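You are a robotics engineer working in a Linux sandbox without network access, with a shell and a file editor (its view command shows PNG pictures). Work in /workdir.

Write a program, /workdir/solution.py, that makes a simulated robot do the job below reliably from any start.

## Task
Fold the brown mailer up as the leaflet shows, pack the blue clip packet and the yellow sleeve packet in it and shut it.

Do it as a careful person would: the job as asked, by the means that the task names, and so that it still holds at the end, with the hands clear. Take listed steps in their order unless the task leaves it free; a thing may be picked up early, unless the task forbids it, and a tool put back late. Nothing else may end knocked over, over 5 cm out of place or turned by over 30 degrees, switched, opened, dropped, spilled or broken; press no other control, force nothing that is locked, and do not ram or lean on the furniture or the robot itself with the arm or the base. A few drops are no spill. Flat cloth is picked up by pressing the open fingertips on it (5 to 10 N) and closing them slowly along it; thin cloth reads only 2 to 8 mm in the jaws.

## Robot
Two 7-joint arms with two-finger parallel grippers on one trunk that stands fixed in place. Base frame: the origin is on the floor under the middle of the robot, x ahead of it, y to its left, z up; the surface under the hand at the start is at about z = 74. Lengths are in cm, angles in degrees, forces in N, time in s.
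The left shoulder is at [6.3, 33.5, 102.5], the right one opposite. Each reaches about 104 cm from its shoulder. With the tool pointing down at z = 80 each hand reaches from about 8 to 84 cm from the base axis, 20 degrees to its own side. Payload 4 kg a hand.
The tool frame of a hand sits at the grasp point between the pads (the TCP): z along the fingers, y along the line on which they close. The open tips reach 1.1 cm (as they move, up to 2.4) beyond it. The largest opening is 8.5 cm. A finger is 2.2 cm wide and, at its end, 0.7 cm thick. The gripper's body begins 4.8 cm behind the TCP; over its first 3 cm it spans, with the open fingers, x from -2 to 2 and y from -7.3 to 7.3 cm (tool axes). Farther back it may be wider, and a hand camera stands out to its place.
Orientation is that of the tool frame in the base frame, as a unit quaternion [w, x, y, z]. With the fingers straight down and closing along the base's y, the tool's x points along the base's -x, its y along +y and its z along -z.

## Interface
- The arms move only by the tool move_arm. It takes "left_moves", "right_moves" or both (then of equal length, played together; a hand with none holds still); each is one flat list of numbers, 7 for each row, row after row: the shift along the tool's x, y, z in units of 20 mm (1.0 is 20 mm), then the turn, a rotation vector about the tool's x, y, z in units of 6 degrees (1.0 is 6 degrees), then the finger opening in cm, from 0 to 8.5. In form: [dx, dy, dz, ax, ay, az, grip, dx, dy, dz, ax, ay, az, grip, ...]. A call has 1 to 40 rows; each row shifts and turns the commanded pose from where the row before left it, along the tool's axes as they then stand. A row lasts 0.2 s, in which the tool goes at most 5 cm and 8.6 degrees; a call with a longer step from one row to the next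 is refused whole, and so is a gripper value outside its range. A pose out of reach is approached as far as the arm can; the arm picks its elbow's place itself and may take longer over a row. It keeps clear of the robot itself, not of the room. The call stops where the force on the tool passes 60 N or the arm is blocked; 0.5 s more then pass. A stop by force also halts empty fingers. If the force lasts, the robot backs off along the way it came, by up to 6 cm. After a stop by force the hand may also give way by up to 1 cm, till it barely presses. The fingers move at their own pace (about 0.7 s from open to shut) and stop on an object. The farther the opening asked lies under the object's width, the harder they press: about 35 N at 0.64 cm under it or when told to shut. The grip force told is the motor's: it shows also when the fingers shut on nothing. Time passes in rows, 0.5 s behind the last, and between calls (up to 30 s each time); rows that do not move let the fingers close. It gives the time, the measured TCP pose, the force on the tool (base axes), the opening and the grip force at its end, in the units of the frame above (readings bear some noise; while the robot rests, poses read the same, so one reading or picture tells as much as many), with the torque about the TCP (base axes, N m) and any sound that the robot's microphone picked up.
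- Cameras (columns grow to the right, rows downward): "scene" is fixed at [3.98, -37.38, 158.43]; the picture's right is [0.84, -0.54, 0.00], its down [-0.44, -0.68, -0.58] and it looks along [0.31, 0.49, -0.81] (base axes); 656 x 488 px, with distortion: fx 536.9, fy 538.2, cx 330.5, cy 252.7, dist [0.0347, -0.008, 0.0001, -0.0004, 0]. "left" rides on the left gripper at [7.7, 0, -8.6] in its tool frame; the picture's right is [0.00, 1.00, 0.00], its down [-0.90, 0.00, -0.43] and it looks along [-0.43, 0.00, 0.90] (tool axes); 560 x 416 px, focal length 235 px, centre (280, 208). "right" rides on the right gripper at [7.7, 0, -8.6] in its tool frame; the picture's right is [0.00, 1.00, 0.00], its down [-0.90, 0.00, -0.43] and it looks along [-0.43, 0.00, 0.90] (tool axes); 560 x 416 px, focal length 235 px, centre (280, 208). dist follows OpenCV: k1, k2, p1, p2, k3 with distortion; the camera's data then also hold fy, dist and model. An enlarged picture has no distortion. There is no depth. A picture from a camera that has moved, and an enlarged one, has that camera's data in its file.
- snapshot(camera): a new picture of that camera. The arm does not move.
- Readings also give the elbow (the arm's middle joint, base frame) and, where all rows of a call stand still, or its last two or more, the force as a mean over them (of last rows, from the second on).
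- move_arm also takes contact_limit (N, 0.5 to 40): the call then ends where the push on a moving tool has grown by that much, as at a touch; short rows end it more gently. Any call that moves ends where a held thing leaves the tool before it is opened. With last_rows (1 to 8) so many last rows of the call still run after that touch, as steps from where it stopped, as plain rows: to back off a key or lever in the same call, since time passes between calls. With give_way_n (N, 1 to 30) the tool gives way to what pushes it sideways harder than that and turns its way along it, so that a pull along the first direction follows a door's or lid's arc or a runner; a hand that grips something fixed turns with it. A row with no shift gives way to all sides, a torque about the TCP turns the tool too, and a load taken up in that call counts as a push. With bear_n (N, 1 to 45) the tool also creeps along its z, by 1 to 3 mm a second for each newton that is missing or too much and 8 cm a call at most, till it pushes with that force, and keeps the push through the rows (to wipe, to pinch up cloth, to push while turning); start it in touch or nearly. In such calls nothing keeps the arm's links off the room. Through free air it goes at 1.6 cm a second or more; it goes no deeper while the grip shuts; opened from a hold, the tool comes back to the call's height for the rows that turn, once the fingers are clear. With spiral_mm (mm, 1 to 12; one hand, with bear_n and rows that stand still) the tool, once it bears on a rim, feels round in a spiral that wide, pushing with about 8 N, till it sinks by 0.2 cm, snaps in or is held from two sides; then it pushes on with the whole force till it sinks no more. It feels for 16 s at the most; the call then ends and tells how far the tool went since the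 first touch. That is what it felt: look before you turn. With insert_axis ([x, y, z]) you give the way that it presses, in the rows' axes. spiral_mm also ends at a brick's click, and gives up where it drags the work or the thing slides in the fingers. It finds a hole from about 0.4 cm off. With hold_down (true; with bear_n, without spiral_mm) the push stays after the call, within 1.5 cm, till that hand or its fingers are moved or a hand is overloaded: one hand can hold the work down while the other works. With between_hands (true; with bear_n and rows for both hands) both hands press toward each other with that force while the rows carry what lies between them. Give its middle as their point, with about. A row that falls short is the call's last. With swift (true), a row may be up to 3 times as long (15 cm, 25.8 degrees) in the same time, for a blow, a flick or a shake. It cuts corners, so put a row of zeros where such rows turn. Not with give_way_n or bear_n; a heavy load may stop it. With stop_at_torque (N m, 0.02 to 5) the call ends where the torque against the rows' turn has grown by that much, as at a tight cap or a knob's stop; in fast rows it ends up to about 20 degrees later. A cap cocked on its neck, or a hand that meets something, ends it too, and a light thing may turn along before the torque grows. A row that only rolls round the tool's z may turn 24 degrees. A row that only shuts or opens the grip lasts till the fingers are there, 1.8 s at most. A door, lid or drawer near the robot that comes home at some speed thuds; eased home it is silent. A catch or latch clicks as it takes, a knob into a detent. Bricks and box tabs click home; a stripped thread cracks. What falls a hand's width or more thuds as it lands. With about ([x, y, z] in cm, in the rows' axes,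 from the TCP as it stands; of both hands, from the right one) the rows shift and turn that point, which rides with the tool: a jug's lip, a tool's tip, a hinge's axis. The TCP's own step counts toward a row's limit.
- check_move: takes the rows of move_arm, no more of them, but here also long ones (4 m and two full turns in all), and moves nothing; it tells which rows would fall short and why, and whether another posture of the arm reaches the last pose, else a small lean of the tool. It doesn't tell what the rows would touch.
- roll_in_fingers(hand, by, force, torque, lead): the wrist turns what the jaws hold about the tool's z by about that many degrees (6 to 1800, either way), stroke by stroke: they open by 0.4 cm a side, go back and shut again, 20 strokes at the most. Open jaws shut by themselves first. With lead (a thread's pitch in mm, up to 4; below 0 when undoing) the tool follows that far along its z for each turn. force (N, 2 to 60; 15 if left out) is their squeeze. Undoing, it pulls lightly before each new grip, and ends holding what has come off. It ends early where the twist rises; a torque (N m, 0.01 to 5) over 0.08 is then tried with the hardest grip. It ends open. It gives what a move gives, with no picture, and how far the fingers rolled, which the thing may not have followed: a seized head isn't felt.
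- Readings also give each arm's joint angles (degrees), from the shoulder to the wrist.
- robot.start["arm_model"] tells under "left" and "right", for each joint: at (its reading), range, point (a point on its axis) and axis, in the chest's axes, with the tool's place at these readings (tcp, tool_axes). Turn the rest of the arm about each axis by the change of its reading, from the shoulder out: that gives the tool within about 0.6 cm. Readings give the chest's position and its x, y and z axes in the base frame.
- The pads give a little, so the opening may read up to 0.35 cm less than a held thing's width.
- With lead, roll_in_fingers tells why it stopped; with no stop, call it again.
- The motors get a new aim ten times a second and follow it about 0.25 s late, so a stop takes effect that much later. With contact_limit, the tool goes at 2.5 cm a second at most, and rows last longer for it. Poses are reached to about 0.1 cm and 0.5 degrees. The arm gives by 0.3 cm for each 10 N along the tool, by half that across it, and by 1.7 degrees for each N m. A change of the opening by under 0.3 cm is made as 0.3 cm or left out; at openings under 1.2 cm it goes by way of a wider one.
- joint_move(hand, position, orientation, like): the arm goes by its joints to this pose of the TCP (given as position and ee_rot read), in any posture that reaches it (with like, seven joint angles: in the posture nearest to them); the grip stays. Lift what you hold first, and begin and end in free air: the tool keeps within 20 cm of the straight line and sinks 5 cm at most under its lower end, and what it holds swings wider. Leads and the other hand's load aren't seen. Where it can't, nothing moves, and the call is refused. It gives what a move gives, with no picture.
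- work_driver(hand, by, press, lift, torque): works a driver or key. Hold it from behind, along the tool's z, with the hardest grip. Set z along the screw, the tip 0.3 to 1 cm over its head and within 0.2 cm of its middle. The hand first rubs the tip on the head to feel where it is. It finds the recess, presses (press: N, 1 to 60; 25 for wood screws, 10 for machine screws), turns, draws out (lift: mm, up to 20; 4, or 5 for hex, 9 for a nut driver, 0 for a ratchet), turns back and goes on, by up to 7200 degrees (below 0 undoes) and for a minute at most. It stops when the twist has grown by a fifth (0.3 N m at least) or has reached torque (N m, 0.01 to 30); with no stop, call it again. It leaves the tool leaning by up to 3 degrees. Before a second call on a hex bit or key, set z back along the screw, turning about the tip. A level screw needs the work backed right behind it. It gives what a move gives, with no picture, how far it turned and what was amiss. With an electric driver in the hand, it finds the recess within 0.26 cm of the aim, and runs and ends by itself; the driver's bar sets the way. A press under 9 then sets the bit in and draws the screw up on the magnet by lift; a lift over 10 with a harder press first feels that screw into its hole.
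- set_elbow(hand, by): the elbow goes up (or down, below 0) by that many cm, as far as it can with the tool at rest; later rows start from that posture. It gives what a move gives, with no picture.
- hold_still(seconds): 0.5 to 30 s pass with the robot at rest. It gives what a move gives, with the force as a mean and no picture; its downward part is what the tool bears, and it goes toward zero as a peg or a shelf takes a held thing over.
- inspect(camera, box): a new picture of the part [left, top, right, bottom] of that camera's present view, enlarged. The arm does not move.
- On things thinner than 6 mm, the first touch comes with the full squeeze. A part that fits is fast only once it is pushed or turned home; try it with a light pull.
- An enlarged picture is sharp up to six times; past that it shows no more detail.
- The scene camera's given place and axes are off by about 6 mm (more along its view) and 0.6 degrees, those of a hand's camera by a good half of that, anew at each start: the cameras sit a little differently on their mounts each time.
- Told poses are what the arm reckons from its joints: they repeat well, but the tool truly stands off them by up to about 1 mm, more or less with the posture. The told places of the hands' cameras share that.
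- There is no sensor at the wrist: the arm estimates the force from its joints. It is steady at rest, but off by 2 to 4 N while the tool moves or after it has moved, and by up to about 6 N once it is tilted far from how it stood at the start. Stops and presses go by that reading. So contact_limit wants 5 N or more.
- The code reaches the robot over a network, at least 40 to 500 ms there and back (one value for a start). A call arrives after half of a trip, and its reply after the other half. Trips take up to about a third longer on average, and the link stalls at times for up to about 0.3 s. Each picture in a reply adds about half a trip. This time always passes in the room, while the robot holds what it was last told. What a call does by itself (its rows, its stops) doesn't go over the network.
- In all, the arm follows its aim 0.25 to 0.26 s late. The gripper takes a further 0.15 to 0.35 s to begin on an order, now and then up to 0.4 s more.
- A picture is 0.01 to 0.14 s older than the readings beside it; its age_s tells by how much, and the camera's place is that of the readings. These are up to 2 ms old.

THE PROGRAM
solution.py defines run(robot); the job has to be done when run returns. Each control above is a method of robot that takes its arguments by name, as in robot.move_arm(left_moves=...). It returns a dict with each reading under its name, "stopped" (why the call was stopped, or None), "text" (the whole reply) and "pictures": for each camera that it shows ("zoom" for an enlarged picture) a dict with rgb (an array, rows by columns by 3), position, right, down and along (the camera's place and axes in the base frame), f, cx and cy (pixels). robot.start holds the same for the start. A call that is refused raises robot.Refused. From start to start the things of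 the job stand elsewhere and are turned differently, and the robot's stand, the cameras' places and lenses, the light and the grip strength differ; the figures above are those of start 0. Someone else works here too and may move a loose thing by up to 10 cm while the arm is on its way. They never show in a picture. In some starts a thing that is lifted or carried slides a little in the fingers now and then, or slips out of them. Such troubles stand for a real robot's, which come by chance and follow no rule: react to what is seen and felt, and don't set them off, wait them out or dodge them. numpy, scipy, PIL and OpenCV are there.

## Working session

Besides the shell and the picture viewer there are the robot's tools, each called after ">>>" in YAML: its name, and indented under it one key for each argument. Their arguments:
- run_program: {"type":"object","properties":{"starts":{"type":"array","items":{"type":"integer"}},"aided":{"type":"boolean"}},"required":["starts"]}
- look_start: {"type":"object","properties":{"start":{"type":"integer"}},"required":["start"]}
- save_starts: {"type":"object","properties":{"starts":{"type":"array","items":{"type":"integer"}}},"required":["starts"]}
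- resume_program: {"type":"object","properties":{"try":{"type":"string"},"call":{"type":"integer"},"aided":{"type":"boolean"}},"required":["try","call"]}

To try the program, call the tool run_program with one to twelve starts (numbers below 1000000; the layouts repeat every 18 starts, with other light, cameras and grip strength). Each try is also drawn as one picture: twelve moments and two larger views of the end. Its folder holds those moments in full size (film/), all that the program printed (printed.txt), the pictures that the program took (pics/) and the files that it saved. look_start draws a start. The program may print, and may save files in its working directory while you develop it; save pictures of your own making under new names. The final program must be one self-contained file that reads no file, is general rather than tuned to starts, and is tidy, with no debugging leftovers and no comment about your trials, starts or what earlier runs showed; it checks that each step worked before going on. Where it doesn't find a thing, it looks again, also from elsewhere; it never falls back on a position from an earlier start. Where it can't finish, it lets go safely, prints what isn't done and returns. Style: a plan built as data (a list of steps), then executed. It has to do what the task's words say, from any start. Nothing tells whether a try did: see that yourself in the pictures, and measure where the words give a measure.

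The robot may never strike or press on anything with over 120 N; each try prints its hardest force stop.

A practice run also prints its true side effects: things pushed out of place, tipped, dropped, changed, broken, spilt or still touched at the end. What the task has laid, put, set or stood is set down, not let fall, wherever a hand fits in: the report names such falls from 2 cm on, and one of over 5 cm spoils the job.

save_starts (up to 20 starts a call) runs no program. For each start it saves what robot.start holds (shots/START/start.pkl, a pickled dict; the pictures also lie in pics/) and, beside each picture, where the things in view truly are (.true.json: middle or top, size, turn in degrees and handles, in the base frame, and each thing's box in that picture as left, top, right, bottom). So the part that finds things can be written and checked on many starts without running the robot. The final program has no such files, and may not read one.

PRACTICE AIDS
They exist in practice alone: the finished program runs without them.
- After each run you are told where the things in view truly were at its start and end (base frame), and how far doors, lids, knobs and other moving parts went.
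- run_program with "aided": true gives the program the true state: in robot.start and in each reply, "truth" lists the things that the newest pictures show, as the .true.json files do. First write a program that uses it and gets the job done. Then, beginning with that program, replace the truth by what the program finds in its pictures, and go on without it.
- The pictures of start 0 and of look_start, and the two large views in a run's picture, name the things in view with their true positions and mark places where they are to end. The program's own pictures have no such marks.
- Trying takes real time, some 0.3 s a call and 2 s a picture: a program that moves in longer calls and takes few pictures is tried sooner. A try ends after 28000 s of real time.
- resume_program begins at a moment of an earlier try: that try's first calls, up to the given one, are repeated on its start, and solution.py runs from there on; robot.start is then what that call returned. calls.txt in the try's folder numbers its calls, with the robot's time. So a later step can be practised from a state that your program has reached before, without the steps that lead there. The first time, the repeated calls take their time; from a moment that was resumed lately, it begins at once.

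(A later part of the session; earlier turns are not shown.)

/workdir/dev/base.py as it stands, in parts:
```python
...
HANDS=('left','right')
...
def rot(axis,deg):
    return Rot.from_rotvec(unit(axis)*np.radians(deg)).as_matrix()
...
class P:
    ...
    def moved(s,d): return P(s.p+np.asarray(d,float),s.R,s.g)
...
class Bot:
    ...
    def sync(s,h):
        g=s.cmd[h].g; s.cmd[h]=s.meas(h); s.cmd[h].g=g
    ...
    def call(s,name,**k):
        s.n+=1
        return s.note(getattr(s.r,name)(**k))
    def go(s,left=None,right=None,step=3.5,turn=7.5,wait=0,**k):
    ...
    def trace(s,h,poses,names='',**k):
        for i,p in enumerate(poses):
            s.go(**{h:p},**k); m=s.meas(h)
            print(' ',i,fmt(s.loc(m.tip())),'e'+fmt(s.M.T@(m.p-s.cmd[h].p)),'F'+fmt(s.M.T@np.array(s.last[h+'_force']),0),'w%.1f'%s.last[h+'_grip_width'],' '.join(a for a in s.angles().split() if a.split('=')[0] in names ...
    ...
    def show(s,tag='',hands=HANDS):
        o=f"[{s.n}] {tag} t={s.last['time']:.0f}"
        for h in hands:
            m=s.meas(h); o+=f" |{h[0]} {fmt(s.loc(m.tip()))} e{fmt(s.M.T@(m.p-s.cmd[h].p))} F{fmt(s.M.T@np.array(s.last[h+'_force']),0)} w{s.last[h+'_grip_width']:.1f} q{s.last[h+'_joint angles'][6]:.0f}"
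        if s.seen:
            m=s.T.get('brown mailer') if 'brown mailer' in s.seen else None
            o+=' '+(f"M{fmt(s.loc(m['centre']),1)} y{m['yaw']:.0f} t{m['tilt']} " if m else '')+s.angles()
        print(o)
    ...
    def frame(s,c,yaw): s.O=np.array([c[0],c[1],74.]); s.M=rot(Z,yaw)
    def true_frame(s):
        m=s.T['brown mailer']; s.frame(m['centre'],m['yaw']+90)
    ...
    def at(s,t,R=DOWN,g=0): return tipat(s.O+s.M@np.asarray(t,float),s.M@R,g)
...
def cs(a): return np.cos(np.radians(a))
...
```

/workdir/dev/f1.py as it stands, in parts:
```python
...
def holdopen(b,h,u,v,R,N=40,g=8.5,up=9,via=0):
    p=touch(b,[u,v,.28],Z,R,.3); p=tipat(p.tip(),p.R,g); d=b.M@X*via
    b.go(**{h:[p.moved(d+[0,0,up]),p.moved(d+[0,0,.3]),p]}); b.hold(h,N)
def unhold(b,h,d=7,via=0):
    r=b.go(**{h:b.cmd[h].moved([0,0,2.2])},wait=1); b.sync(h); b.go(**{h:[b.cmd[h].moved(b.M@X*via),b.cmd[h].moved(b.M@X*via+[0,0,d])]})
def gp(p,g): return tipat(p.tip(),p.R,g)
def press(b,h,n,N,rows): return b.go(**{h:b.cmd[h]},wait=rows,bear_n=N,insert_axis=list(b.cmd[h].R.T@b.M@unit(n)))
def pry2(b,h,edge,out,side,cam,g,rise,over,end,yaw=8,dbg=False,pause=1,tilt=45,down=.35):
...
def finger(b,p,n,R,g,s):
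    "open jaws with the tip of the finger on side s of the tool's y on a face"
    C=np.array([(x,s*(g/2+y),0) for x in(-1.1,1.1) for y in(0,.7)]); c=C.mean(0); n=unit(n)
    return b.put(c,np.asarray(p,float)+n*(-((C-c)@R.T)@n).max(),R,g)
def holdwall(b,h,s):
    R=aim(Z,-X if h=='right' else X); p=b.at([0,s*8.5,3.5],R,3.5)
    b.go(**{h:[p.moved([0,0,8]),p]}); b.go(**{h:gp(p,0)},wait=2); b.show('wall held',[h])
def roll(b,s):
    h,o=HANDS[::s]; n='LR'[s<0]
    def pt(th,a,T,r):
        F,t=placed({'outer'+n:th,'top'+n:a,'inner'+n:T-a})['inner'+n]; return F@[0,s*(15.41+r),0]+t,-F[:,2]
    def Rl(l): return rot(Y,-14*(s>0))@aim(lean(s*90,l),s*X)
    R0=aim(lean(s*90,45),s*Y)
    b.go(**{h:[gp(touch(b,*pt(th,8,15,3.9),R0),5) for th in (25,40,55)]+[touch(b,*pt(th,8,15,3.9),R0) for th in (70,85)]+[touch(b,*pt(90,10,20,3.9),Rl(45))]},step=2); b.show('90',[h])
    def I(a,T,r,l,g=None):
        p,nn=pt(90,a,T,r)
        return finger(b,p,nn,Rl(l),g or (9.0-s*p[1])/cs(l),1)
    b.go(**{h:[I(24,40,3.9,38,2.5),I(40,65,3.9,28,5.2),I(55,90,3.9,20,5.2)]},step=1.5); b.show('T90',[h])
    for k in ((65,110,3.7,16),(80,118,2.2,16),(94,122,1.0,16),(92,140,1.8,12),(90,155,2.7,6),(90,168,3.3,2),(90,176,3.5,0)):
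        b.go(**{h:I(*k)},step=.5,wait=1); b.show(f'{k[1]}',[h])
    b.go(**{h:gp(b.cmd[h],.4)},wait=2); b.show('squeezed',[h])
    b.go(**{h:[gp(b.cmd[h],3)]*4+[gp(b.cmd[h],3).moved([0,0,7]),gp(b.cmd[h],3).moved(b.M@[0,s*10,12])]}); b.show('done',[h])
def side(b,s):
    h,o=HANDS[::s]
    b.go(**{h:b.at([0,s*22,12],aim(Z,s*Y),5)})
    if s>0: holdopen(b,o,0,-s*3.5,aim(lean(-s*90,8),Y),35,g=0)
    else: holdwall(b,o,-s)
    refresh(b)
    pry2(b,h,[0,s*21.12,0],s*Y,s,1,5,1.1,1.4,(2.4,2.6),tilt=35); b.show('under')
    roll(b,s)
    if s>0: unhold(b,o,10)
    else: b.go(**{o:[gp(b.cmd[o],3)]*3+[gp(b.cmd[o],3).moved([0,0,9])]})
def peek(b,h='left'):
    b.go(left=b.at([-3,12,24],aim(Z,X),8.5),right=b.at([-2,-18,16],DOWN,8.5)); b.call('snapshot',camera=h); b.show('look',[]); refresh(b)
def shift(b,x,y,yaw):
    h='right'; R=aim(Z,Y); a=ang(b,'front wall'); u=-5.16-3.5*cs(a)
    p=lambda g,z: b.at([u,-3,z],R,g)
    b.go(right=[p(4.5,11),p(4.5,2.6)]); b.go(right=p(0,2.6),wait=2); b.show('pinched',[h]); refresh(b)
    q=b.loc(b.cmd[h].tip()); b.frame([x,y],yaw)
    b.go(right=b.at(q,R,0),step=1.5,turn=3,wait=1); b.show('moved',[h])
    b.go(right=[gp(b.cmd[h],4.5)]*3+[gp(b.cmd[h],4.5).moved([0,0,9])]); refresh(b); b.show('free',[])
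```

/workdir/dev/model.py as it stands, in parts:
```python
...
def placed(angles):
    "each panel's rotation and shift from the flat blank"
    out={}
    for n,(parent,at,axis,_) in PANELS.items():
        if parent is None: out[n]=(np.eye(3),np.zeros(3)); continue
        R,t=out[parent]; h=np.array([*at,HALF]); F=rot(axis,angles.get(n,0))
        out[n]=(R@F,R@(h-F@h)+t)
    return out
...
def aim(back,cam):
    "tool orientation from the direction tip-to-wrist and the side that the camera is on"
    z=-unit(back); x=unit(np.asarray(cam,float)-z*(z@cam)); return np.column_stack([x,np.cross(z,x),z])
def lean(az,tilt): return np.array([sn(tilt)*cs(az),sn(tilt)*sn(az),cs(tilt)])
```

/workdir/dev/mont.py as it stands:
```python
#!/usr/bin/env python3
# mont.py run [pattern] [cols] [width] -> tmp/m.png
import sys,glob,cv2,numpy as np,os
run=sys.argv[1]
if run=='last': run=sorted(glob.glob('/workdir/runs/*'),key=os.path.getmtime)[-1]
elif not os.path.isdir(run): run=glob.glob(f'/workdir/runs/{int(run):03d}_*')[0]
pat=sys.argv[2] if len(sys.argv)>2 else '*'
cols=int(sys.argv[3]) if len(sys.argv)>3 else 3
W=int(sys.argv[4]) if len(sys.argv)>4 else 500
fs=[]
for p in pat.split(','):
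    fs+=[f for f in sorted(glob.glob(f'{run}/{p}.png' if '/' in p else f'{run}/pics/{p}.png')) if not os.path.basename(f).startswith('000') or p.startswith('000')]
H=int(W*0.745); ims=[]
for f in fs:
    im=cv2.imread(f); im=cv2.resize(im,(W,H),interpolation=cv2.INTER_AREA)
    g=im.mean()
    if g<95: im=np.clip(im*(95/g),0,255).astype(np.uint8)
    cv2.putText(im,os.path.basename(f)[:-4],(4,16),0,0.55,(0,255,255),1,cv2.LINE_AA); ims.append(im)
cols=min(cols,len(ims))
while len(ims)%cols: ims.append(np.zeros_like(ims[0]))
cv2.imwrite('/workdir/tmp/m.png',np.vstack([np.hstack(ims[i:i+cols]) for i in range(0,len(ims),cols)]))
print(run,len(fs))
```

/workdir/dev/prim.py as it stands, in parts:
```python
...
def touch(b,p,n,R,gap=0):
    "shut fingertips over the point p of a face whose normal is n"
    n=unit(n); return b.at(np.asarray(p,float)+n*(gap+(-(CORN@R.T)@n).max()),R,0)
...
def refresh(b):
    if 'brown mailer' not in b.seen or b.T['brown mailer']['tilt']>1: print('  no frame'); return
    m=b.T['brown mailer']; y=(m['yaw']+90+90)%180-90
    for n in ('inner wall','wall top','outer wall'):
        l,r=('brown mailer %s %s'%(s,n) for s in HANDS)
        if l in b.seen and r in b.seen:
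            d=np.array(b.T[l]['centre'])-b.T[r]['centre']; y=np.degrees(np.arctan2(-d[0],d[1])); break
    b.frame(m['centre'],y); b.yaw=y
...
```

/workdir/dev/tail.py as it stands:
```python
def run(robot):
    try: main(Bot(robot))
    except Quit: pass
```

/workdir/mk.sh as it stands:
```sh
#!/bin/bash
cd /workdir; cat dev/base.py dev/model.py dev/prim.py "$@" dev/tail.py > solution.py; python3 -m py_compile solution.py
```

>>> resume_program:
  try: "044_start10"
  call: 35
  aided: true

```text
start 10: the program ran to its end; ended at 262 s after 67 calls; force stops 0; side effects: none; picture: runs/048_start10/film.png
truly, at the start (base frame, cm): brown mailer middle [39.0, 18.6, 74.1], turned -91.0 degrees; blue clip packet middle [45.9, -17.6, 76.2], turned -109.0 degrees; brown mailer inside top [39.4, 18.6, 74.3], turned -91.0 degrees; yellow sleeve packet middle [37.4, -14.7, 76.2], turned -109.0 degrees; brown mailer left lid wing middle [55.2, 28.3, 74.1], turned to 0.0 degrees (shut 90.0, open 0.0); brown mailer left back ear middle [47.1, 29.3, 74.1], turned to 0.0 degrees (shut 90.0, open 0.0); spares work board middle [40.7, -15.8, 74.7], turned -109.0 degrees; brown mailer left wall top middle [39.2, 33.7, 74.1], turned to -0.0 degrees (shut 90.0, open 0.0); brown mailer left inner wall middle [39.3, 36.9, 74.1], turned to -0.0 degrees (shut 90.0, open 0.0); brown mailer left outer wall middle [39.2, 30.4, 74.1], turned to -0.0 degrees (shut 90.0, open 0.0); brown mailer lid middle [55.1, 18.4, 74.1], turned to -0.0 degrees (shut 90.0, open 0.0); brown mailer back wall middle [47.2, 18.5, 74.1], turned to -0.0 degrees (shut 90.0, open 0.0); brown mailer tuck flap middle [62.7, 18.3, 74.1], turned to -0.0 degrees (shut 90.0, open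 0.0); brown mailer left front ear middle [31.2, 29.5, 74.1], turned to -0.0 degrees (shut 90.0, open 0.0); brown mailer right inner wall middle [38.8, 0.4, 74.1], turned to -0.0 degrees (shut 90.0, open 0.0); brown mailer right wall top middle [38.8, 3.6, 74.1], turned to -0.0 degrees (shut 90.0, open 0.0)
truly, at the end (base frame, cm): brown mailer middle [44.6, 19.4, 74.1], turned -84.0 degrees; blue clip packet middle [45.9, -17.6, 76.2], turned -109.0 degrees; brown mailer inside top [45.0, 19.5, 74.3], turned -84.0 degrees; yellow sleeve packet middle [37.4, -14.7, 76.2], turned -109.0 degrees; brown mailer right lid wing middle [54.4, 10.6, 83.9], turned to 0.0 degrees (shut 90.0, open 0.0); brown mailer right inner wall middle [46.6, 1.3, 74.2], turned to -0.1 degrees (shut 90.0, open 0.0); brown mailer right front ear middle [42.5, 10.9, 77.0], turned to 95.3 degrees (shut 90.0, open 0.0); brown mailer right wall top middle [46.2, 4.5, 74.2], turned to 0.1 degrees (shut 90.0, open 0.0); brown mailer right back ear middle [48.6, 11.5, 77.1], turned to 94.1 degrees (shut 90.0, open 0.0); brown mailer right outer wall middle [45.9, 7.7, 74.2], turned to 0.6 degrees (shut 90.0, open 0.0); brown mailer left inner wall middle [43.5, 29.4, 80.9], turned to 39.4 degrees (shut 90.0, open 0.0); brown mailer left lid wing middle [51.9, 30.1, 84.2], turned to 12.6 degrees (shut 90.0, open 0.0); brown mailer left wall top middle [43.2, 31.9, 79.0], turned to 57.2 degrees (shut 90.0, open 0.0); brown mailer lid middle [53.3, 20.4, 83.9], turned to -35.7 degrees (shut 90.0, open 0.0); brown mailer left front ear middle [40.7, 27.6, 77.0], turned to 89.0 degrees (shut 90.0, open 0.0); brown mailer tuck flap middle [58.1, 21.0, 89.7], turned to 0.1 degrees (shut 90.0, open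 0.0)
truly, parts that move: brown mailer left lid wing turns from 90 (shut) to 0 (open) degrees: 0 at the start, 0 to 12.8 on the way, 12.6 at the end; brown mailer left back ear turns from 90 (shut) to 0 (open) degrees: 0 at the start, -39.8 to 165.1 on the way, 88.3 at the end; brown mailer left wall top turns from 90 (shut) to 0 (open) degrees: -0 at the start, -0 to 98.1 on the way, 57.2 at the end; brown mailer left inner wall turns from 90 (shut) to 0 (open) degrees: -0 at the start, -0.2 to 67.8 on the way, 39.4 at the end; brown mailer left outer wall turns from 90 (shut) to 0 (open) degrees: -0 at the start, -0 to 90.6 on the way, 89 at the end; brown mailer lid turns from 90 (shut) to 0 (open) degrees: -0 at the start, -35.7 to -0 on the way, -35.7 at the end; brown mailer back wall turns from 90 (shut) to 0 (open) degrees: -0 at the start, -0 to 91.6 on the way, 85.8 at the end; brown mailer tuck flap turns from 90 (shut) to 0 (open) degrees: -0 at the start, -0 to 0.1 on the way, 0.1 at the end
.36,-7.77,3.24) e(0.61,-0.78,0.23) F(2,-11,5) w0.0 q116 M(0.1,0.4,0.2) y-85 t0 BW=92 LBE=97 LFE=96 RBE=94 RFE=95
[37] nudged t=200 M(0.3,0.4,0.1) y-84 t0 LBE=97 LFE=97 LLW=13 RBE=94 RFE=95
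[42] look t=208 M(0.3,0.4,0.1) y-84 t0 FW=89 LBE=97 LFE=97 LLW=13 lid=-36 RBE=94 RFE=95
[51] under t=229 |l (-0.00,19.62,1.98) e(0.03,-0.01,0.00) F(1,-2,-0) w5.0 q-43 |r (0.22,-3.48,0.38) e(0.24,0.01,-0.04) F(-7,-10,34) w0.0 q40 M(0.2,-0.2,0.1) y-84 t0 BW=85 FW=89 LBE=97 LFE=96 LIW=8 LOW=13 LWT=9 lid=-36 RBE=94 RFE=95 ROW=1
[52] 90 t=235 |l (-0.03,7.93,10.49) e(-0.04,0.05,-0.06) F(0,-0,2) w0.0 q28 M(0.2,-0.1,0.1) y-84 t0 BW=85 FW=89 LBE=97 LFE=96 LIW=6 LLW=13 LOW=91 LWT=8 RBE=94 RFE=95 ROW=1
[53] T90 t=237 |l (0.21,7.35,6.04) e(-0.05,0.22,0.06) F(-0,4,4) w5.2 q12 M(0.2,-0.1,0.1) y-84 t0 BW=85 FW=88 LBE=97 LFE=97 LIW=10 LLW=13 LOW=91 LWT=73 RBE=94 RFE=95 ROW=1
[54] 110 t=239 |l (0.33,7.37,5.26) e(0.14,0.39,0.30) F(-2,9,8) w4.5 q10 M(0.2,-0.1,0.1) y-84 t0 BW=85 FW=88 LBE=97 LFE=96 LIW=10 LLW=13 LOW=88 LWT=91 RBE=94 RFE=95 ROW=1
[55] 118 t=240 |l (0.21,7.71,5.27) e(0.07,0.02,0.08) F(1,0,5) w2.8 q9 M(0.2,-0.1,0.1) y-84 t0 BW=85 FW=88 LBE=91 LFE=96 LIW=22 LLW=13 LOW=87 LWT=90 RBE=94 RFE=95 ROW=1
[57] 122 t=243 |l (0.06,8.17,5.70) e(-0.03,-0.04,0.04) F(-2,-2,4) w1.9 q9 M(0.2,-0.1,0.1) y-84 t0 BW=85 FW=88 LBE=89 LFE=90 LIW=16 LLW=13 LOW=87 LWT=95 RBE=94 RFE=95 ROW=1
[58] 140 t=244 |l (0.16,7.87,4.99) e(0.08,-0.03,0.23) F(-2,0,7) w2.2 q6 M(0.2,-0.1,0.1) y-84 t0 BW=86 FW=88 LBE=91 LFE=90 LIW=31 LLW=13 LOW=89 LWT=98 RBE=94 RFE=95 ROW=1
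[59] 155 t=246 |l (-0.03,7.86,3.84) e(-0.08,-0.01,0.13) F(-3,-1,5) w2.2 q1 M(0.2,-0.1,0.1) y-84 t0 BW=86 FW=88 LBE=90 LFE=90 LIW=52 LLW=13 LOW=89 LWT=98 RBE=94 RFE=95 ROW=1
[60] 168 t=248 |l (0.06,8.04,3.52) e(0.04,-0.08,0.62) F(-5,-1,15) w1.9 q-3 M(0.2,-0.1,0.1) y-84 t0 BW=86 FW=88 LBE=90 LFE=89 LIW=62 LLW=13 LOW=89 LWT=98 RBE=94 RFE=95 ROW=1
[61] 176 t=249 |l (0.08,8.04,3.39) e(0.06,-0.30,0.78) F(-5,-5,19) w1.9 q-4 M(0.2,-0.1,0.1) y-84 t0 BW=86 FW=88 LBE=89 LFE=89 LIW=66 LLW=13 LOW=89 LWT=96 RBE=94 RFE=95 ROW=1
[62] squeezed t=251 |l (0.09,8.05,3.39) e(0.07,-0.28,0.79) F(-5,-4,19) w1.9 q-4 M(0.3,-0.1,0.1) y-84 t0 BW=86 FW=88 LBE=89 LFE=89 LIW=68 LLW=13 LOW=89 LWT=94 RBE=94 RFE=95 ROW=1
[63] done t=255 |l (0.00,18.35,14.53) e(0.00,-0.01,-0.07) F(-1,-2,-0) w3.0 q12 M(0.3,0.1,0.1) y-84 t0 BW=86 FW=88 LBE=88 LFE=89 LIW=39 LWT=57 lid=-36 RBE=94 RFE=95 ROW=1
[67] look t=261 M(0.2,-0.1,0.1) y-84 t0 LFE=89 LIW=39 LLW=13 LWT=57 lid=-36 RBE=94 RFE=95 ROW=1
```

```bash
cd /workdir
cat > dev/m.py <<'E'
def main(b):
    b.true_frame(); b.call('snapshot',camera='scene'); b.frame([44.6,19.4],6); b.cmd['right'].g=0; b.cmd['left'].g=2.2; b.show()
    s=1; h,o=HANDS[::s]; n='L'; b.O=b.O+b.M@[0,0,0]
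    def pt(th,a,T,r):
        F,t=placed({'outer'+n:th,'top'+n:a,'inner'+n:T-a})['inner'+n]; return F@[0,s*(15.41+r),0]+t,-F[:,2]
    def Rl(l): return rot(Y,-14*(s>0))@aim(lean(s*90,l),s*X)
    def I(a,T,r,l,g=None):
        p,nn=pt(90,a,T,r)
        return finger(b,p,nn,Rl(l),g or (9.0-s*p[1])/cs(l),1)
    b.trace(h,[I(*k) for k in ((90,148,3.3,5),(90,152,5,0),(88,162,5,0),(78,170,5,0),(70,178,5,0))],'LOW LWT LIW',step=.5,wait=1)
    p=b.cmd[h]
    b.trace(h,[gp(p,.6),gp(p,1.2),gp(p,1.6),gp(p,3)],'LOW LWT LIW',wait=3); print(b.last['text'])
    b.go(**{h:[gp(b.cmd[h],3).moved([0,0,7]),gp(b.cmd[h],3).moved(b.M@[0,s*10,12])]}); b.show('done',[h])
E
./mk.sh dev/f1.py dev/m.py
```

```text
(no output)
```

>>> resume_program:
  try: "048_start10"
  call: 93
  aided: true

```text
start 10: the program ran to its end; ended at 262 s after 11 calls; force stops 0; side effects: mailer is still touched; picture: runs/049_start10/film.png
truly, at the start (base frame, cm): brown mailer middle [39.0, 18.6, 74.1], turned -91.0 degrees; blue clip packet middle [45.9, -17.6, 76.2], turned -109.0 degrees; brown mailer inside top [39.4, 18.6, 74.3], turned -91.0 degrees; yellow sleeve packet middle [37.4, -14.7, 76.2], turned -109.0 degrees; brown mailer left lid wing middle [55.2, 28.3, 74.1], turned to 0.0 degrees (shut 90.0, open 0.0); brown mailer left back ear middle [47.1, 29.3, 74.1], turned to 0.0 degrees (shut 90.0, open 0.0); spares work board middle [40.7, -15.8, 74.7], turned -109.0 degrees; brown mailer left wall top middle [39.2, 33.7, 74.1], turned to -0.0 degrees (shut 90.0, open 0.0); brown mailer left inner wall middle [39.3, 36.9, 74.1], turned to -0.0 degrees (shut 90.0, open 0.0); brown mailer left outer wall middle [39.2, 30.4, 74.1], turned to -0.0 degrees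 (shut 90.0, open 0.0); brown mailer lid middle [55.1, 18.4, 74.1], turned to -0.0 degrees (shut 90.0, open 0.0); brown mailer back wall middle [47.2, 18.5, 74.1], turned to -0.0 degrees (shut 90.0, open 0.0); brown mailer tuck flap middle [62.7, 18.3, 74.1], turned to -0.0 degrees (shut 90.0, open 0.0); brown mailer left front ear middle [31.2, 29.5, 74.1], turned to -0.0 degrees (shut 90.0, open 0.0); brown mailer right inner wall middle [38.8, 0.4, 74.1], turned to -0.0 degrees (shut 90.0, open 0.0); brown mailer right wall top middle [38.8, 3.6, 74.1], turned to -0.0 degrees (shut 90.0, open 0.0)
truly, at the end (base frame, cm): brown mailer middle [44.8, 19.6, 74.1], turned -84.0 degrees; blue clip packet middle [45.9, -17.6, 76.2], turned -109.0 degrees; brown mailer inside top [45.2, 19.6, 74.3], turned -84.0 degrees; yellow sleeve packet middle [37.4, -14.7, 76.2], turned -109.0 degrees; brown mailer right front ear middle [42.7, 11.0, 77.0], turned to 95.3 degrees (shut 90.0, open 0.0); brown mailer right back ear middle [48.8, 11.6, 77.1], turned to 94.1 degrees (shut 90.0, open 0.0); brown mailer front wall middle [39.6, 19.0, 77.1], turned to 88.4 degrees (shut 90.0, open 0.0); brown mailer back wall middle [50.1, 20.2, 77.1], turned to 86.2 degrees (shut 90.0, open 0.0); brown mailer right outer wall middle [46.1, 7.9, 74.2], turned to 0.6 degrees (shut 90.0, open 0.0); brown mailer left inner wall middle [43.9, 27.7, 77.3], turned to 100.1 degrees (shut 90.0, open 0.0); brown mailer lid middle [53.5, 20.5, 83.9], turned to -35.8 degrees (shut 90.0, open 0.0); brown mailer right wall top middle [46.5, 4.6, 74.2], turned to 0.1 degrees (shut 90.0, open 0.0); brown mailer left outer wall middle [43.8, 28.4, 77.1], turned to 89.6 degrees (shut 90.0, open 0.0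); brown mailer left front ear middle [40.9, 27.7, 77.0], turned to 89.4 degrees (shut 90.0, open 0.0); brown mailer left back ear middle [46.9, 28.4, 77.1], turned to 89.4 degrees (shut 90.0, open 0.0); brown mailer left wall top middle [43.9, 28.0, 80.1], turned to 79.1 degrees (shut 90.0, open 0.0)
truly, parts that move: brown mailer left lid wing turns from 90 (shut) to 0 (open) degrees: 0 at the start, 0 to 12.8 on the way, 12.6 at the end; brown mailer left back ear turns from 90 (shut) to 0 (open) degrees: 0 at the start, -39.8 to 165.1 on the way, 89.4 at the end; brown mailer left wall top turns from 90 (shut) to 0 (open) degrees: -0 at the start, -0 to 98.1 on the way, 79.1 at the end; brown mailer left inner wall turns from 90 (shut) to 0 (open) degrees: -0 at the start, -0.2 to 109.4 on the way, 100.1 at the end; brown mailer left outer wall turns from 90 (shut) to 0 (open) degrees: -0 at the start, -0 to 90.6 on the way, 89.6 at the end; brown mailer lid turns from 90 (shut) to 0 (open) degrees: -0 at the start, -35.8 to -0 on the way, -35.8 at the end; brown mailer back wall turns from 90 (shut) to 0 (open) degrees: -0 at the start, -0 to 91.6 on the way, 86.2 at the end; brown mailer tuck flap turns from 90 (shut) to 0 (open) degrees: -0 at the start, -0 to 0.1 on the way, 0.1 at the end
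[1]  t=244 |l (-0.01,7.99,4.97) e(0.00,0.00,0.00) F(-2,0,7) w2.2 q6 |r (0.14,-3.24,0.40) e(0.00,0.00,0.00) F(-6,-8,34) w0.0 q40 M(0.0,0.0,0.1) y-84 t0 BW=86 FW=88 LBE=91 LFE=90 LIW=31 LLW=13 LOW=89 LWT=98 RBE=94 RFE=95 ROW=1
  0 (-0.11,7.72,3.25) e(-0.15,0.09,-0.17) F(-3,-2,4) w2.7 LIW=50 LOW=89 LWT=98
  1 (-0.07,7.36,1.78) e(-0.07,0.04,-0.13) F(-0,-0,2) w3.4 LIW=53 LOW=89 LWT=98
  2 (-0.06,7.70,1.49) e(-0.05,-0.02,-0.01) F(-0,-0,7) w2.7 LIW=62 LOW=90 LWT=98
  3 (-0.04,7.99,1.52) e(-0.03,-0.06,0.15) F(-1,-2,11) w2.2 LIW=82 LOW=89 LWT=84
  4 (0.01,8.42,1.51) e(0.00,-0.03,0.21) F(-1,-2,11) w1.4 LIW=105 LOW=90 LWT=70
  0 (0.02,8.61,1.46) e(0.02,0.15,0.17) F(-2,1,11) w0.9 LIW=109 LOW=90 LWT=71
  1 (-0.10,8.53,1.05) e(-0.10,0.06,-0.25) F(-0,-2,1) w1.2 LIW=101 LOW=90 LWT=78
  2 (-0.08,8.49,0.99) e(-0.08,0.03,-0.31) F(-0,-2,1) w1.6 LIW=101 LOW=90 LWT=79
  3 (-0.09,8.49,1.01) e(-0.09,0.03,-0.29) F(-1,-2,1) w3.0 LIW=100 LOW=90 LWT=79
time: 260.3
left_position: [43.06, 27.75, 77.29]
left_ee_rot: [-0.012, 0.991, 0.053, 0.122]
left_force: [-0.5, -1.9, 1.4]
left_mean force: [-0.54, -1.94, 1.33]
left_moment: [0.34, -0.12, 0.31]
left_grip_width: 3.05
left_grip_force: 0.0
left_joint angles: [18.6, 32.9, 9.1, 133.6, -13.1, 0.7, -4.7]
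left_elbow: [27.89, 26.2, 137.68]
right_position: [45.13, 15.95, 76.79]
right_ee_rot: [-0.051, 0.669, 0.739, 0.055]
right_force: [-4.0, -6.5, 33.9]
right_mean force: [-4.07, -6.46, 33.94]
right_still pressing with: 35
right_moment: [-0.6, -0.1, 0.12]
right_grip_width: 0.0
right_grip_force: 32.2
right_joint angles: [40.3, 56.3, -16.2, 72.6, 10.5, 46.2, 40.1]
right_elbow: [33.0, -10.9, 126.0]
left joints allow a turn about the tool's z of: [280.0, -240.0]
chest position: [-0.05, -0.02, 102.48]
chest axes: [[1.0, 0.0, 0.0006], [0.0, 1.0, 0.0003], [-0.0006, -0.0003, 1.0]]
[11] done t=262 |l (-0.07,18.40,13.21) e(-0.07,-0.06,-0.09) F(-2,-1,1) w3.0 q11 M(0.2,0.2,0.1) y-84 t0 BW=86 FW=88 LBE=89 LFE=89 LIW=100 LOW=90 LWT=79 lid=-36 RBE=94 RFE=95 ROW=1
```

```bash
cd /workdir; python3 - <<'E'
s=open('dev/f1.py').read()
a=s.index('def holdwall'); e=s.index('def peek')
s=s[:a]+'''def roll(b,s):
    h,o=HANDS[::s]; n='LR'[s<0]; N=f'{n}OW {n}WT {n}IW BW FW'
    def pt(th,a,T,r):
        F,t=placed({'outer'+n:th,'top'+n:a,'inner'+n:T-a})['inner'+n]; return F@[0,s*(15.41+r),0]+t,-F[:,2]
    def Rl(l): return rot(Y,-8*(s>0))@aim(lean(s*90,l),s*X)
    R0=aim(lean(s*90,45),Y)
    b.go(**{h:[gp(touch(b,*pt(th,8,15,3.9),R0),5) for th in (25,40,55)]+[touch(b,*pt(th,8,15,3.9),R0) for th in (70,85)]+[touch(b,*pt(90,10,20,3.9),Rl(45))]},step=2); b.show('90',[h])
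    def I(a,T,r,l,g=None):
        p,nn=pt(90,a,T,r)
        return finger(b,p,nn,Rl(l),g or (9.0-s*p[1])/cs(l),1)
    b.go(**{h:[I(24,40,3.9,38,2.5),I(40,65,3.9,28,5.2),I(55,90,3.9,20,5.2)]},step=1.5); b.show('T90',[h])
    b.trace(h,[I(*k) for k in ((65,110,3.7,16),(80,118,2.2,16),(94,122,1.0,16),(92,140,1.8,12),(90,148,3.3,5),(90,152,5,0),(88,162,5,0),(78,170,5,0),(70,178,5,0))],N,step=.5,wait=1)
    p=b.cmd[h]
    b.trace(h,[gp(p,.6),gp(p,1.3),gp(p,3)],N,wait=3)
    top=b.at([0,s*8.4,6.5],Rl(0),0)
    b.go(**{h:[gp(p,3).moved([0,0,7]),top.moved([0,0,2])]},wait=2); b.sync(h); b.go(**{h:top}); b.show('above',[h])
    press(b,h,-Z,30,5); b.show('pressed',[h])
    b.go(**{h:[b.cmd[h].moved([0,0,5]),b.cmd[h].moved(b.M@[0,s*10,9])]}); b.sync(h); b.show('done',[h])
def side(b,s):
    h,o=HANDS[::s]
    b.go(**{h:b.at([0,s*22,12],aim(Z,Y),5)})
    holdopen(b,o,0,-s*4.5,aim(lean(-s*90,10),lean(70 if s>0 else 90,90)),35,g=0)
    refresh(b)
    pry2(b,h,[0,s*21.12,0],s*Y,s,s,5,1.1,1.4,(2.4,2.6),tilt=35); b.show('under')
    roll(b,s)
    unhold(b,o,10)
'''+s[e:]
open('dev/f1.py','w').write(s)
E
cat > dev/m.py <<'E'
def main(b):
    b.true_frame(); b.call('snapshot',camera='left'); refresh(b)
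    side(b,1); side(b,-1); peek(b)
E
./mk.sh dev/f1.py dev/m.py
```

```text
(no output)
```

>>> resume_program:
  try: "048_start10"
  call: 77
  aided: true

```text
start 10: the program ran to its end; ended at 334 s after 63 calls; force stops 0; side effects: none; picture: runs/050_start10/film.png
truly, at the start (base frame, cm): brown mailer middle [39.0, 18.6, 74.1], turned -91.0 degrees; blue clip packet middle [45.9, -17.6, 76.2], turned -109.0 degrees; brown mailer inside top [39.4, 18.6, 74.3], turned -91.0 degrees; yellow sleeve packet middle [37.4, -14.7, 76.2], turned -109.0 degrees; brown mailer left lid wing middle [55.2, 28.3, 74.1], turned to 0.0 degrees (shut 90.0, open 0.0); brown mailer left back ear middle [47.1, 29.3, 74.1], turned to 0.0 degrees (shut 90.0, open 0.0); spares work board middle [40.7, -15.8, 74.7], turned -109.0 degrees; brown mailer left wall top middle [39.2, 33.7, 74.1], turned to -0.0 degrees (shut 90.0, open 0.0); brown mailer left inner wall middle [39.3, 36.9, 74.1], turned to -0.0 degrees (shut 90.0, open 0.0); brown mailer left outer wall middle [39.2, 30.4, 74.1], turned to -0.0 degrees (shut 90.0, open 0.0); brown mailer lid middle [55.1, 18.4, 74.1], turned to -0.0 degrees (shut 90.0, open 0.0); brown mailer back wall middle [47.2, 18.5, 74.1], turned to -0.0 degrees (shut 90.0, open 0.0); brown mailer tuck flap middle [62.7, 18.3, 74.1], turned to -0.0 degrees (shut 90.0, open 0.0); brown mailer left front ear middle [31.2, 29.5, 74.1], turned to -0.0 degrees (shut 90.0, open 0.0); brown mailer right inner wall middle [38.8, 0.4, 74.1], turned to -0.0 degrees (shut 90.0, open 0.0); brown mailer right wall top middle [38.8, 3.6, 74.1], turned to -0.0 degrees (shut 90.0, open 0.0)
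truly, at the end (base frame, cm): brown mailer middle [44.8, 19.7, 74.1], turned -85.0 degrees; blue clip packet middle [45.9, -17.6, 76.2], turned -109.0 degrees; brown mailer inside top [45.2, 19.7, 74.3], turned -85.0 degrees; yellow sleeve packet middle [37.4, -14.7, 76.2], turned -109.0 degrees; brown mailer right wall top middle [45.6, 11.2, 80.0], turned to 93.9 degrees (shut 90.0, open 0.0); brown mailer right lid wing middle [53.9, 10.6, 84.1], turned to 0.0 degrees (shut 90.0, open 0.0); brown mailer right outer wall middle [45.7, 10.9, 77.1], turned to 89.6 degrees (shut 90.0, open 0.0); brown mailer right inner wall middle [45.6, 11.6, 77.1], turned to 85.4 degrees (shut 90.0, open 0.0); brown mailer right back ear middle [48.6, 11.5, 77.0], turned to 89.7 degrees (shut 90.0, open 0.0); brown mailer left lid wing middle [51.7, 30.2, 84.4], turned to 12.5 degrees (shut 90.0, open 0.0); brown mailer left wall top middle [44.0, 28.2, 80.0], turned to 94.3 degrees (shut 90.0, open 0.0); brown mailer tuck flap middle [57.4, 20.9, 90.2], turned to 0.1 degrees (shut 90.0, open 0.0); brown mailer lid middle [53.0, 20.4, 84.1], turned to -35.7 degrees (shut 90.0, open 0.0); brown mailer left outer wall middle [44.0, 28.5, 77.1], turned to 89.5 degrees (shut 90.0, open 0.0); brown mailer left inner wall middle [44.1, 27.8, 77.1], turned to 85.0 degrees (shut 90.0, open 0.0); brown mailer front wall middle [39.7, 19.2, 77.1], turned to 89.4 degrees (shut 90.0, open 0.0)
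truly, parts that move: brown mailer left lid wing turns from 90 (shut) to 0 (open) degrees: 0 at the start, 0 to 12.8 on the way, 12.5 at the end; brown mailer left back ear turns from 90 (shut) to 0 (open) degrees: 0 at the start, -39.8 to 165.1 on the way, 89.4 at the end; brown mailer left wall top turns from 90 (shut) to 0 (open) degrees: -0 at the start, -0 to 98.4 on the way, 94.3 at the end; brown mailer left inner wall turns from 90 (shut) to 0 (open) degrees: -0 at the start, -0.2 to 109.3 on the way, 85 at the end; brown mailer left outer wall turns from 90 (shut) to 0 (open) degrees: -0 at the start, -0 to 90.7 on the way, 89.5 at the end; brown mailer lid turns from 90 (shut) to 0 (open) degrees: -0 at the start, -35.7 to -0 on the way, -35.7 at the end; brown mailer back wall turns from 90 (shut) to 0 (open) degrees: -0 at the start, -0 to 91.6 on the way, 89.3 at the end; brown mailer tuck flap turns from 90 (shut) to 0 (open) degrees: -0 at the start, -0 to 0.1 on the way, 0.1 at the end
BE=94 RFE=95
[29] done t=268 |l (0.03,18.46,13.93) e(0.00,0.00,0.00) F(0,-2,0) w0.0 q3 M(0.3,0.2,0.1) y-84 t0 BW=88 FW=89 LBE=89 LIW=85 LLW=13 lid=-36 RBE=94 RFE=95
[40] under t=291 |l (-0.08,4.53,0.37) e(0.16,0.15,0.00) F(-6,3,34) w0.0 q-70 |r (0.07,-19.61,1.91) e(0.10,0.02,-0.06) F(-0,-1,1) w5.0 q75 M(0.1,0.1,0.1) y-84 t0 BW=88 FW=89 LBE=89 LFE=89 LIW=85 LLW=13 LOW=90 LWT=94 lid=-36 RIW=8 ROW=13 RWT=9
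[41] 90 t=296 |r (0.10,-7.83,10.50) e(0.09,-0.04,-0.02) F(0,-2,0) w0.0 q127 M(0.1,0.1,0.1) y-84 t0 BW=88 FW=89 LBE=89 LFE=89 LIW=85 LOW=90 LWT=94 RFE=95 RIW=7 ROW=90 RWT=8
[42] T90 t=298 |r (0.06,-7.12,5.73) e(0.07,0.03,0.04) F(0,-2,4) w5.2 q116 M(0.1,0.1,0.1) y-84 t0 BW=88 FW=89 LBE=89 LFE=89 LIW=85 LOW=90 LWT=94 RBE=94 RFE=95 RIW=12 ROW=90 RWT=73
  0 (0.13,-7.09,4.68) e(0.12,0.03,0.00) F(0,0,2) w4.5 BW=88 FW=89 RIW=10 ROW=88 RWT=96
  1 (0.08,-7.70,5.11) e(0.08,0.10,0.13) F(-1,4,2) w3.0 BW=88 FW=89 RIW=10 ROW=87 RWT=97
  2 (0.11,-8.26,5.62) e(0.11,0.06,0.16) F(-0,1,4) w1.7 BW=88 FW=89 RIW=7 ROW=87 RWT=98
  3 (0.12,-7.95,5.07) e(0.12,0.09,0.42) F(0,-1,8) w2.2 BW=88 FW=89 RIW=21 ROW=88 RWT=99
  4 (0.02,-7.66,3.36) e(0.02,0.07,0.03) F(0,1,5) w2.5 BW=89 FW=89 RIW=48 ROW=89 RWT=98
  5 (-0.00,-7.38,1.80) e(0.01,0.06,-0.05) F(-1,1,2) w3.4 BW=89 FW=89 RIW=53 ROW=89 RWT=98
  6 (-0.02,-7.64,1.52) e(-0.01,0.13,0.06) F(-2,2,4) w2.5 BW=89 FW=89 RIW=62 ROW=89 RWT=98
  7 (-0.01,-7.96,1.57) e(0.01,0.12,0.22) F(-3,1,6) w2.0 BW=89 FW=89 RIW=86 ROW=89 RWT=81
  NOTE 52 heard: click
  8 (0.01,-8.45,1.47) e(0.03,-0.00,0.17) F(-2,1,6) w0.9 BW=89 FW=89 RIW=100 ROW=90 RWT=80
  0 (0.02,-8.44,1.47) e(0.03,-0.00,0.18) F(-1,1,6) w0.9 BW=89 FW=89 RIW=100 ROW=90 RWT=80
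  1 (-0.01,-8.41,1.20) e(-0.01,0.03,-0.10) F(-1,0,1) w1.4 BW=89 FW=89 RIW=99 ROW=90 RWT=80
  2 (-0.00,-8.40,1.21) e(0.00,0.04,-0.09) F(-1,0,1) w3.0 BW=89 FW=89 RIW=99 ROW=90 RWT=80
[57] above t=324 |r (0.08,-8.40,6.52) e(0.08,0.00,0.02) F(-0,1,1) w0.0 q113 M(0.2,0.1,0.1) y-85 t0 BW=89 FW=89 LBE=89 LFE=89 LIW=85 LOW=90 LWT=94 RBE=89 RFE=89 RIW=99 ROW=90 RWT=80
[58] pressed t=326 |r (0.01,-8.26,6.11) e(0.00,0.00,0.00) F(-7,-6,30) w0.0 q113 M(0.2,0.1,0.1) y-85 t0 BW=89 FW=89 LBE=89 LFE=89 LIW=85 LOW=90 LWT=94 RBE=91 RFE=91 RIW=85 ROW=90 RWT=94
[59] done t=328 |r (0.06,-18.40,13.31) e(0.00,0.00,0.00) F(0,2,-0) w0.0 q119 M(0.2,0.1,0.1) y-85 t0 BW=89 FW=89 LBE=89 LFE=89 LIW=85 LLW=12 LOW=90 LWT=94 lid=-36 RFE=90 RIW=85
[63] look t=334 M(0.2,0.1,0.1) y-85 t0 LFE=89 LLW=12 LOW=90 LWT=94 lid=-36 RBE=90 RFE=90 RIW=85 ROW=90 RWT=94
```

```bash
cd /workdir; head -22 runs/050_start10/printed.txt | cut -c1-200; tail -3 runs/050_start10/calls.txt; python3 dev/mont.py 50 '*,film/11*' 2 800
```

```text
[10] under t=230 |l (0.10,19.65,1.93) e(0.13,0.03,-0.05) F(1,-3,1) w5.0 q-42 |r (0.18,-4.53,0.42) e(0.16,-0.04,-0.01) F(-8,-9,34) w0.0 q25 M(0.1,-0.1,0.1) y-84 t0 BW=85 FW=89 LFE=96 LIW=8 LOW=13 LWT=9
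[11] 90 t=236 |l (0.08,7.90,10.50) e(0.07,0.05,-0.04) F(1,-2,1) w0.0 q23 M(0.2,-0.0,0.1) y-84 t0 BW=85 FW=89 LBE=97 LFE=96 LIW=8 LLW=13 LOW=91 LWT=9 RBE=94 RFE=95
[12] T90 t=238 |l (0.22,7.13,5.90) e(0.08,-0.02,0.04) F(1,-0,3) w5.3 q4 M(0.2,-0.0,0.1) y-84 t0 BW=85 FW=89 LBE=97 LFE=98 LIW=12 LLW=13 LOW=91 LWT=72 RBE=94 RFE=95
  0 (0.20,7.05,4.92) e(0.09,-0.01,0.09) F(-0,-2,4) w4.5 BW=85 FW=89 LIW=13 LOW=88 LWT=91
  1 (0.17,7.77,5.08) e(0.09,0.03,-0.01) F(2,-2,3) w2.9 BW=86 FW=89 LIW=24 LOW=87 LWT=89
  2 (0.06,8.31,5.62) e(-0.00,0.06,0.04) F(-1,-2,6) w1.8 BW=86 FW=89 LIW=14 LOW=88 LWT=95
  3 (0.09,7.94,4.85) e(0.05,-0.03,0.14) F(0,-0,8) w2.2 BW=86 FW=89 LIW=30 LOW=90 LWT=98
  4 (0.06,7.67,3.44) e(0.04,0.03,0.05) F(-1,-1,4) w2.8 BW=86 FW=89 LIW=45 LOW=90 LWT=98
  5 (0.05,7.46,1.94) e(0.04,0.10,0.07) F(0,1,3) w3.2 BW=86 FW=89 LIW=53 LOW=90 LWT=98
  6 (-0.05,7.76,1.41) e(-0.05,0.03,-0.08) F(-0,0,2) w2.7 BW=86 FW=89 LIW=72 LOW=89 LWT=88
  7 (0.03,8.12,1.34) e(0.02,0.05,-0.02) F(-1,1,4) w1.9 BW=86 FW=89 LIW=107 LOW=90 LWT=70
  8 (0.00,8.55,1.19) e(-0.00,0.11,-0.11) F(2,1,0) w1.0 BW=86 FW=88 LIW=109 LOW=90 LWT=69
  0 (0.01,8.59,1.18) e(0.01,0.15,-0.11) F(1,2,0) w0.9 BW=86 FW=88 LIW=105 LOW=90 LWT=76
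  1 (0.01,8.46,1.25) e(0.01,0.02,-0.06) F(1,-1,1) w1.4 BW=86 FW=88 LIW=100 LOW=90 LWT=79
  2 (-0.00,8.43,1.23) e(-0.00,-0.01,-0.07) F(1,-1,2) w3.0 BW=86 FW=88 LIW=100 LOW=90 LWT=79
[27] above t=264 |l (0.04,8.43,6.55) e(0.04,0.02,0.05) F(-0,-3,1) w0.0 q-19 M(0.3,0.1,0.1) y-84 t0 BW=86 FW=88 LBE=90 LFE=89 LIW=100 LLW=13 LOW=90 LWT=80 RBE=94 RFE=95
  NOTE 28 heard: click
[28] pressed t=266 |l (0.11,8.33,6.17) e(0.00,0.00,0.00) F(-6,-2,30) w0.0 q-19 M(0.3,0.1,0.1) y-84 t0 BW=88 FW=89 LBE=90 LFE=90 LIW=85 LLW=13 LOW=90 LWT=94 RBE=94 RFE=95
[29] done t=268 |l (0.03,18.46,13.93) e(0.00,0.00,0.00) F(0,-2,0) w0.0 q3 M(0.3,0.2,0.1) y-84 t0 BW=88 FW=89 LBE=89 LIW=85 LLW=13 lid=-36 RBE=94 RFE=95
[40] under t=291 |l (-0.08,4.53,0.37) e(0.16,0.15,0.00) F(-6,3,34) w0.0 q-70 |r (0.07,-19.61,1.91) e(0.10,0.02,-0.06) F(-0,-1,1) w5.0 q75 M(0.1,0.1,0.1) y-84 t0 BW=88 FW=89 LBE=89 LFE=89 LIW=85 LLW=13
[41] 90 t=296 |r (0.10,-7.83,10.50) e(0.09,-0.04,-0.02) F(0,-2,0) w0.0 q127 M(0.1,0.1,0.1) y-84 t0 BW=88 FW=89 LBE=89 LFE=89 LIW=85 LOW=90 LWT=94 RFE=95 RIW=7 ROW=90 RWT=8
[42] T90 t=298 |r (0.06,-7.12,5.73) e(0.07,0.03,0.04) F(0,-2,4) w5.2 q116 M(0.1,0.1,0.1) y-84 t0 BW=88 FW=89 LBE=89 LFE=89 LIW=85 LOW=90 LWT=94 RBE=94 RFE=95 RIW=12 ROW=90 RWT=73
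138 330.6 s move_arm
139 333.9 s move_arm
140 334.1 s snapshot
/workdir/runs/050_start10 4
```

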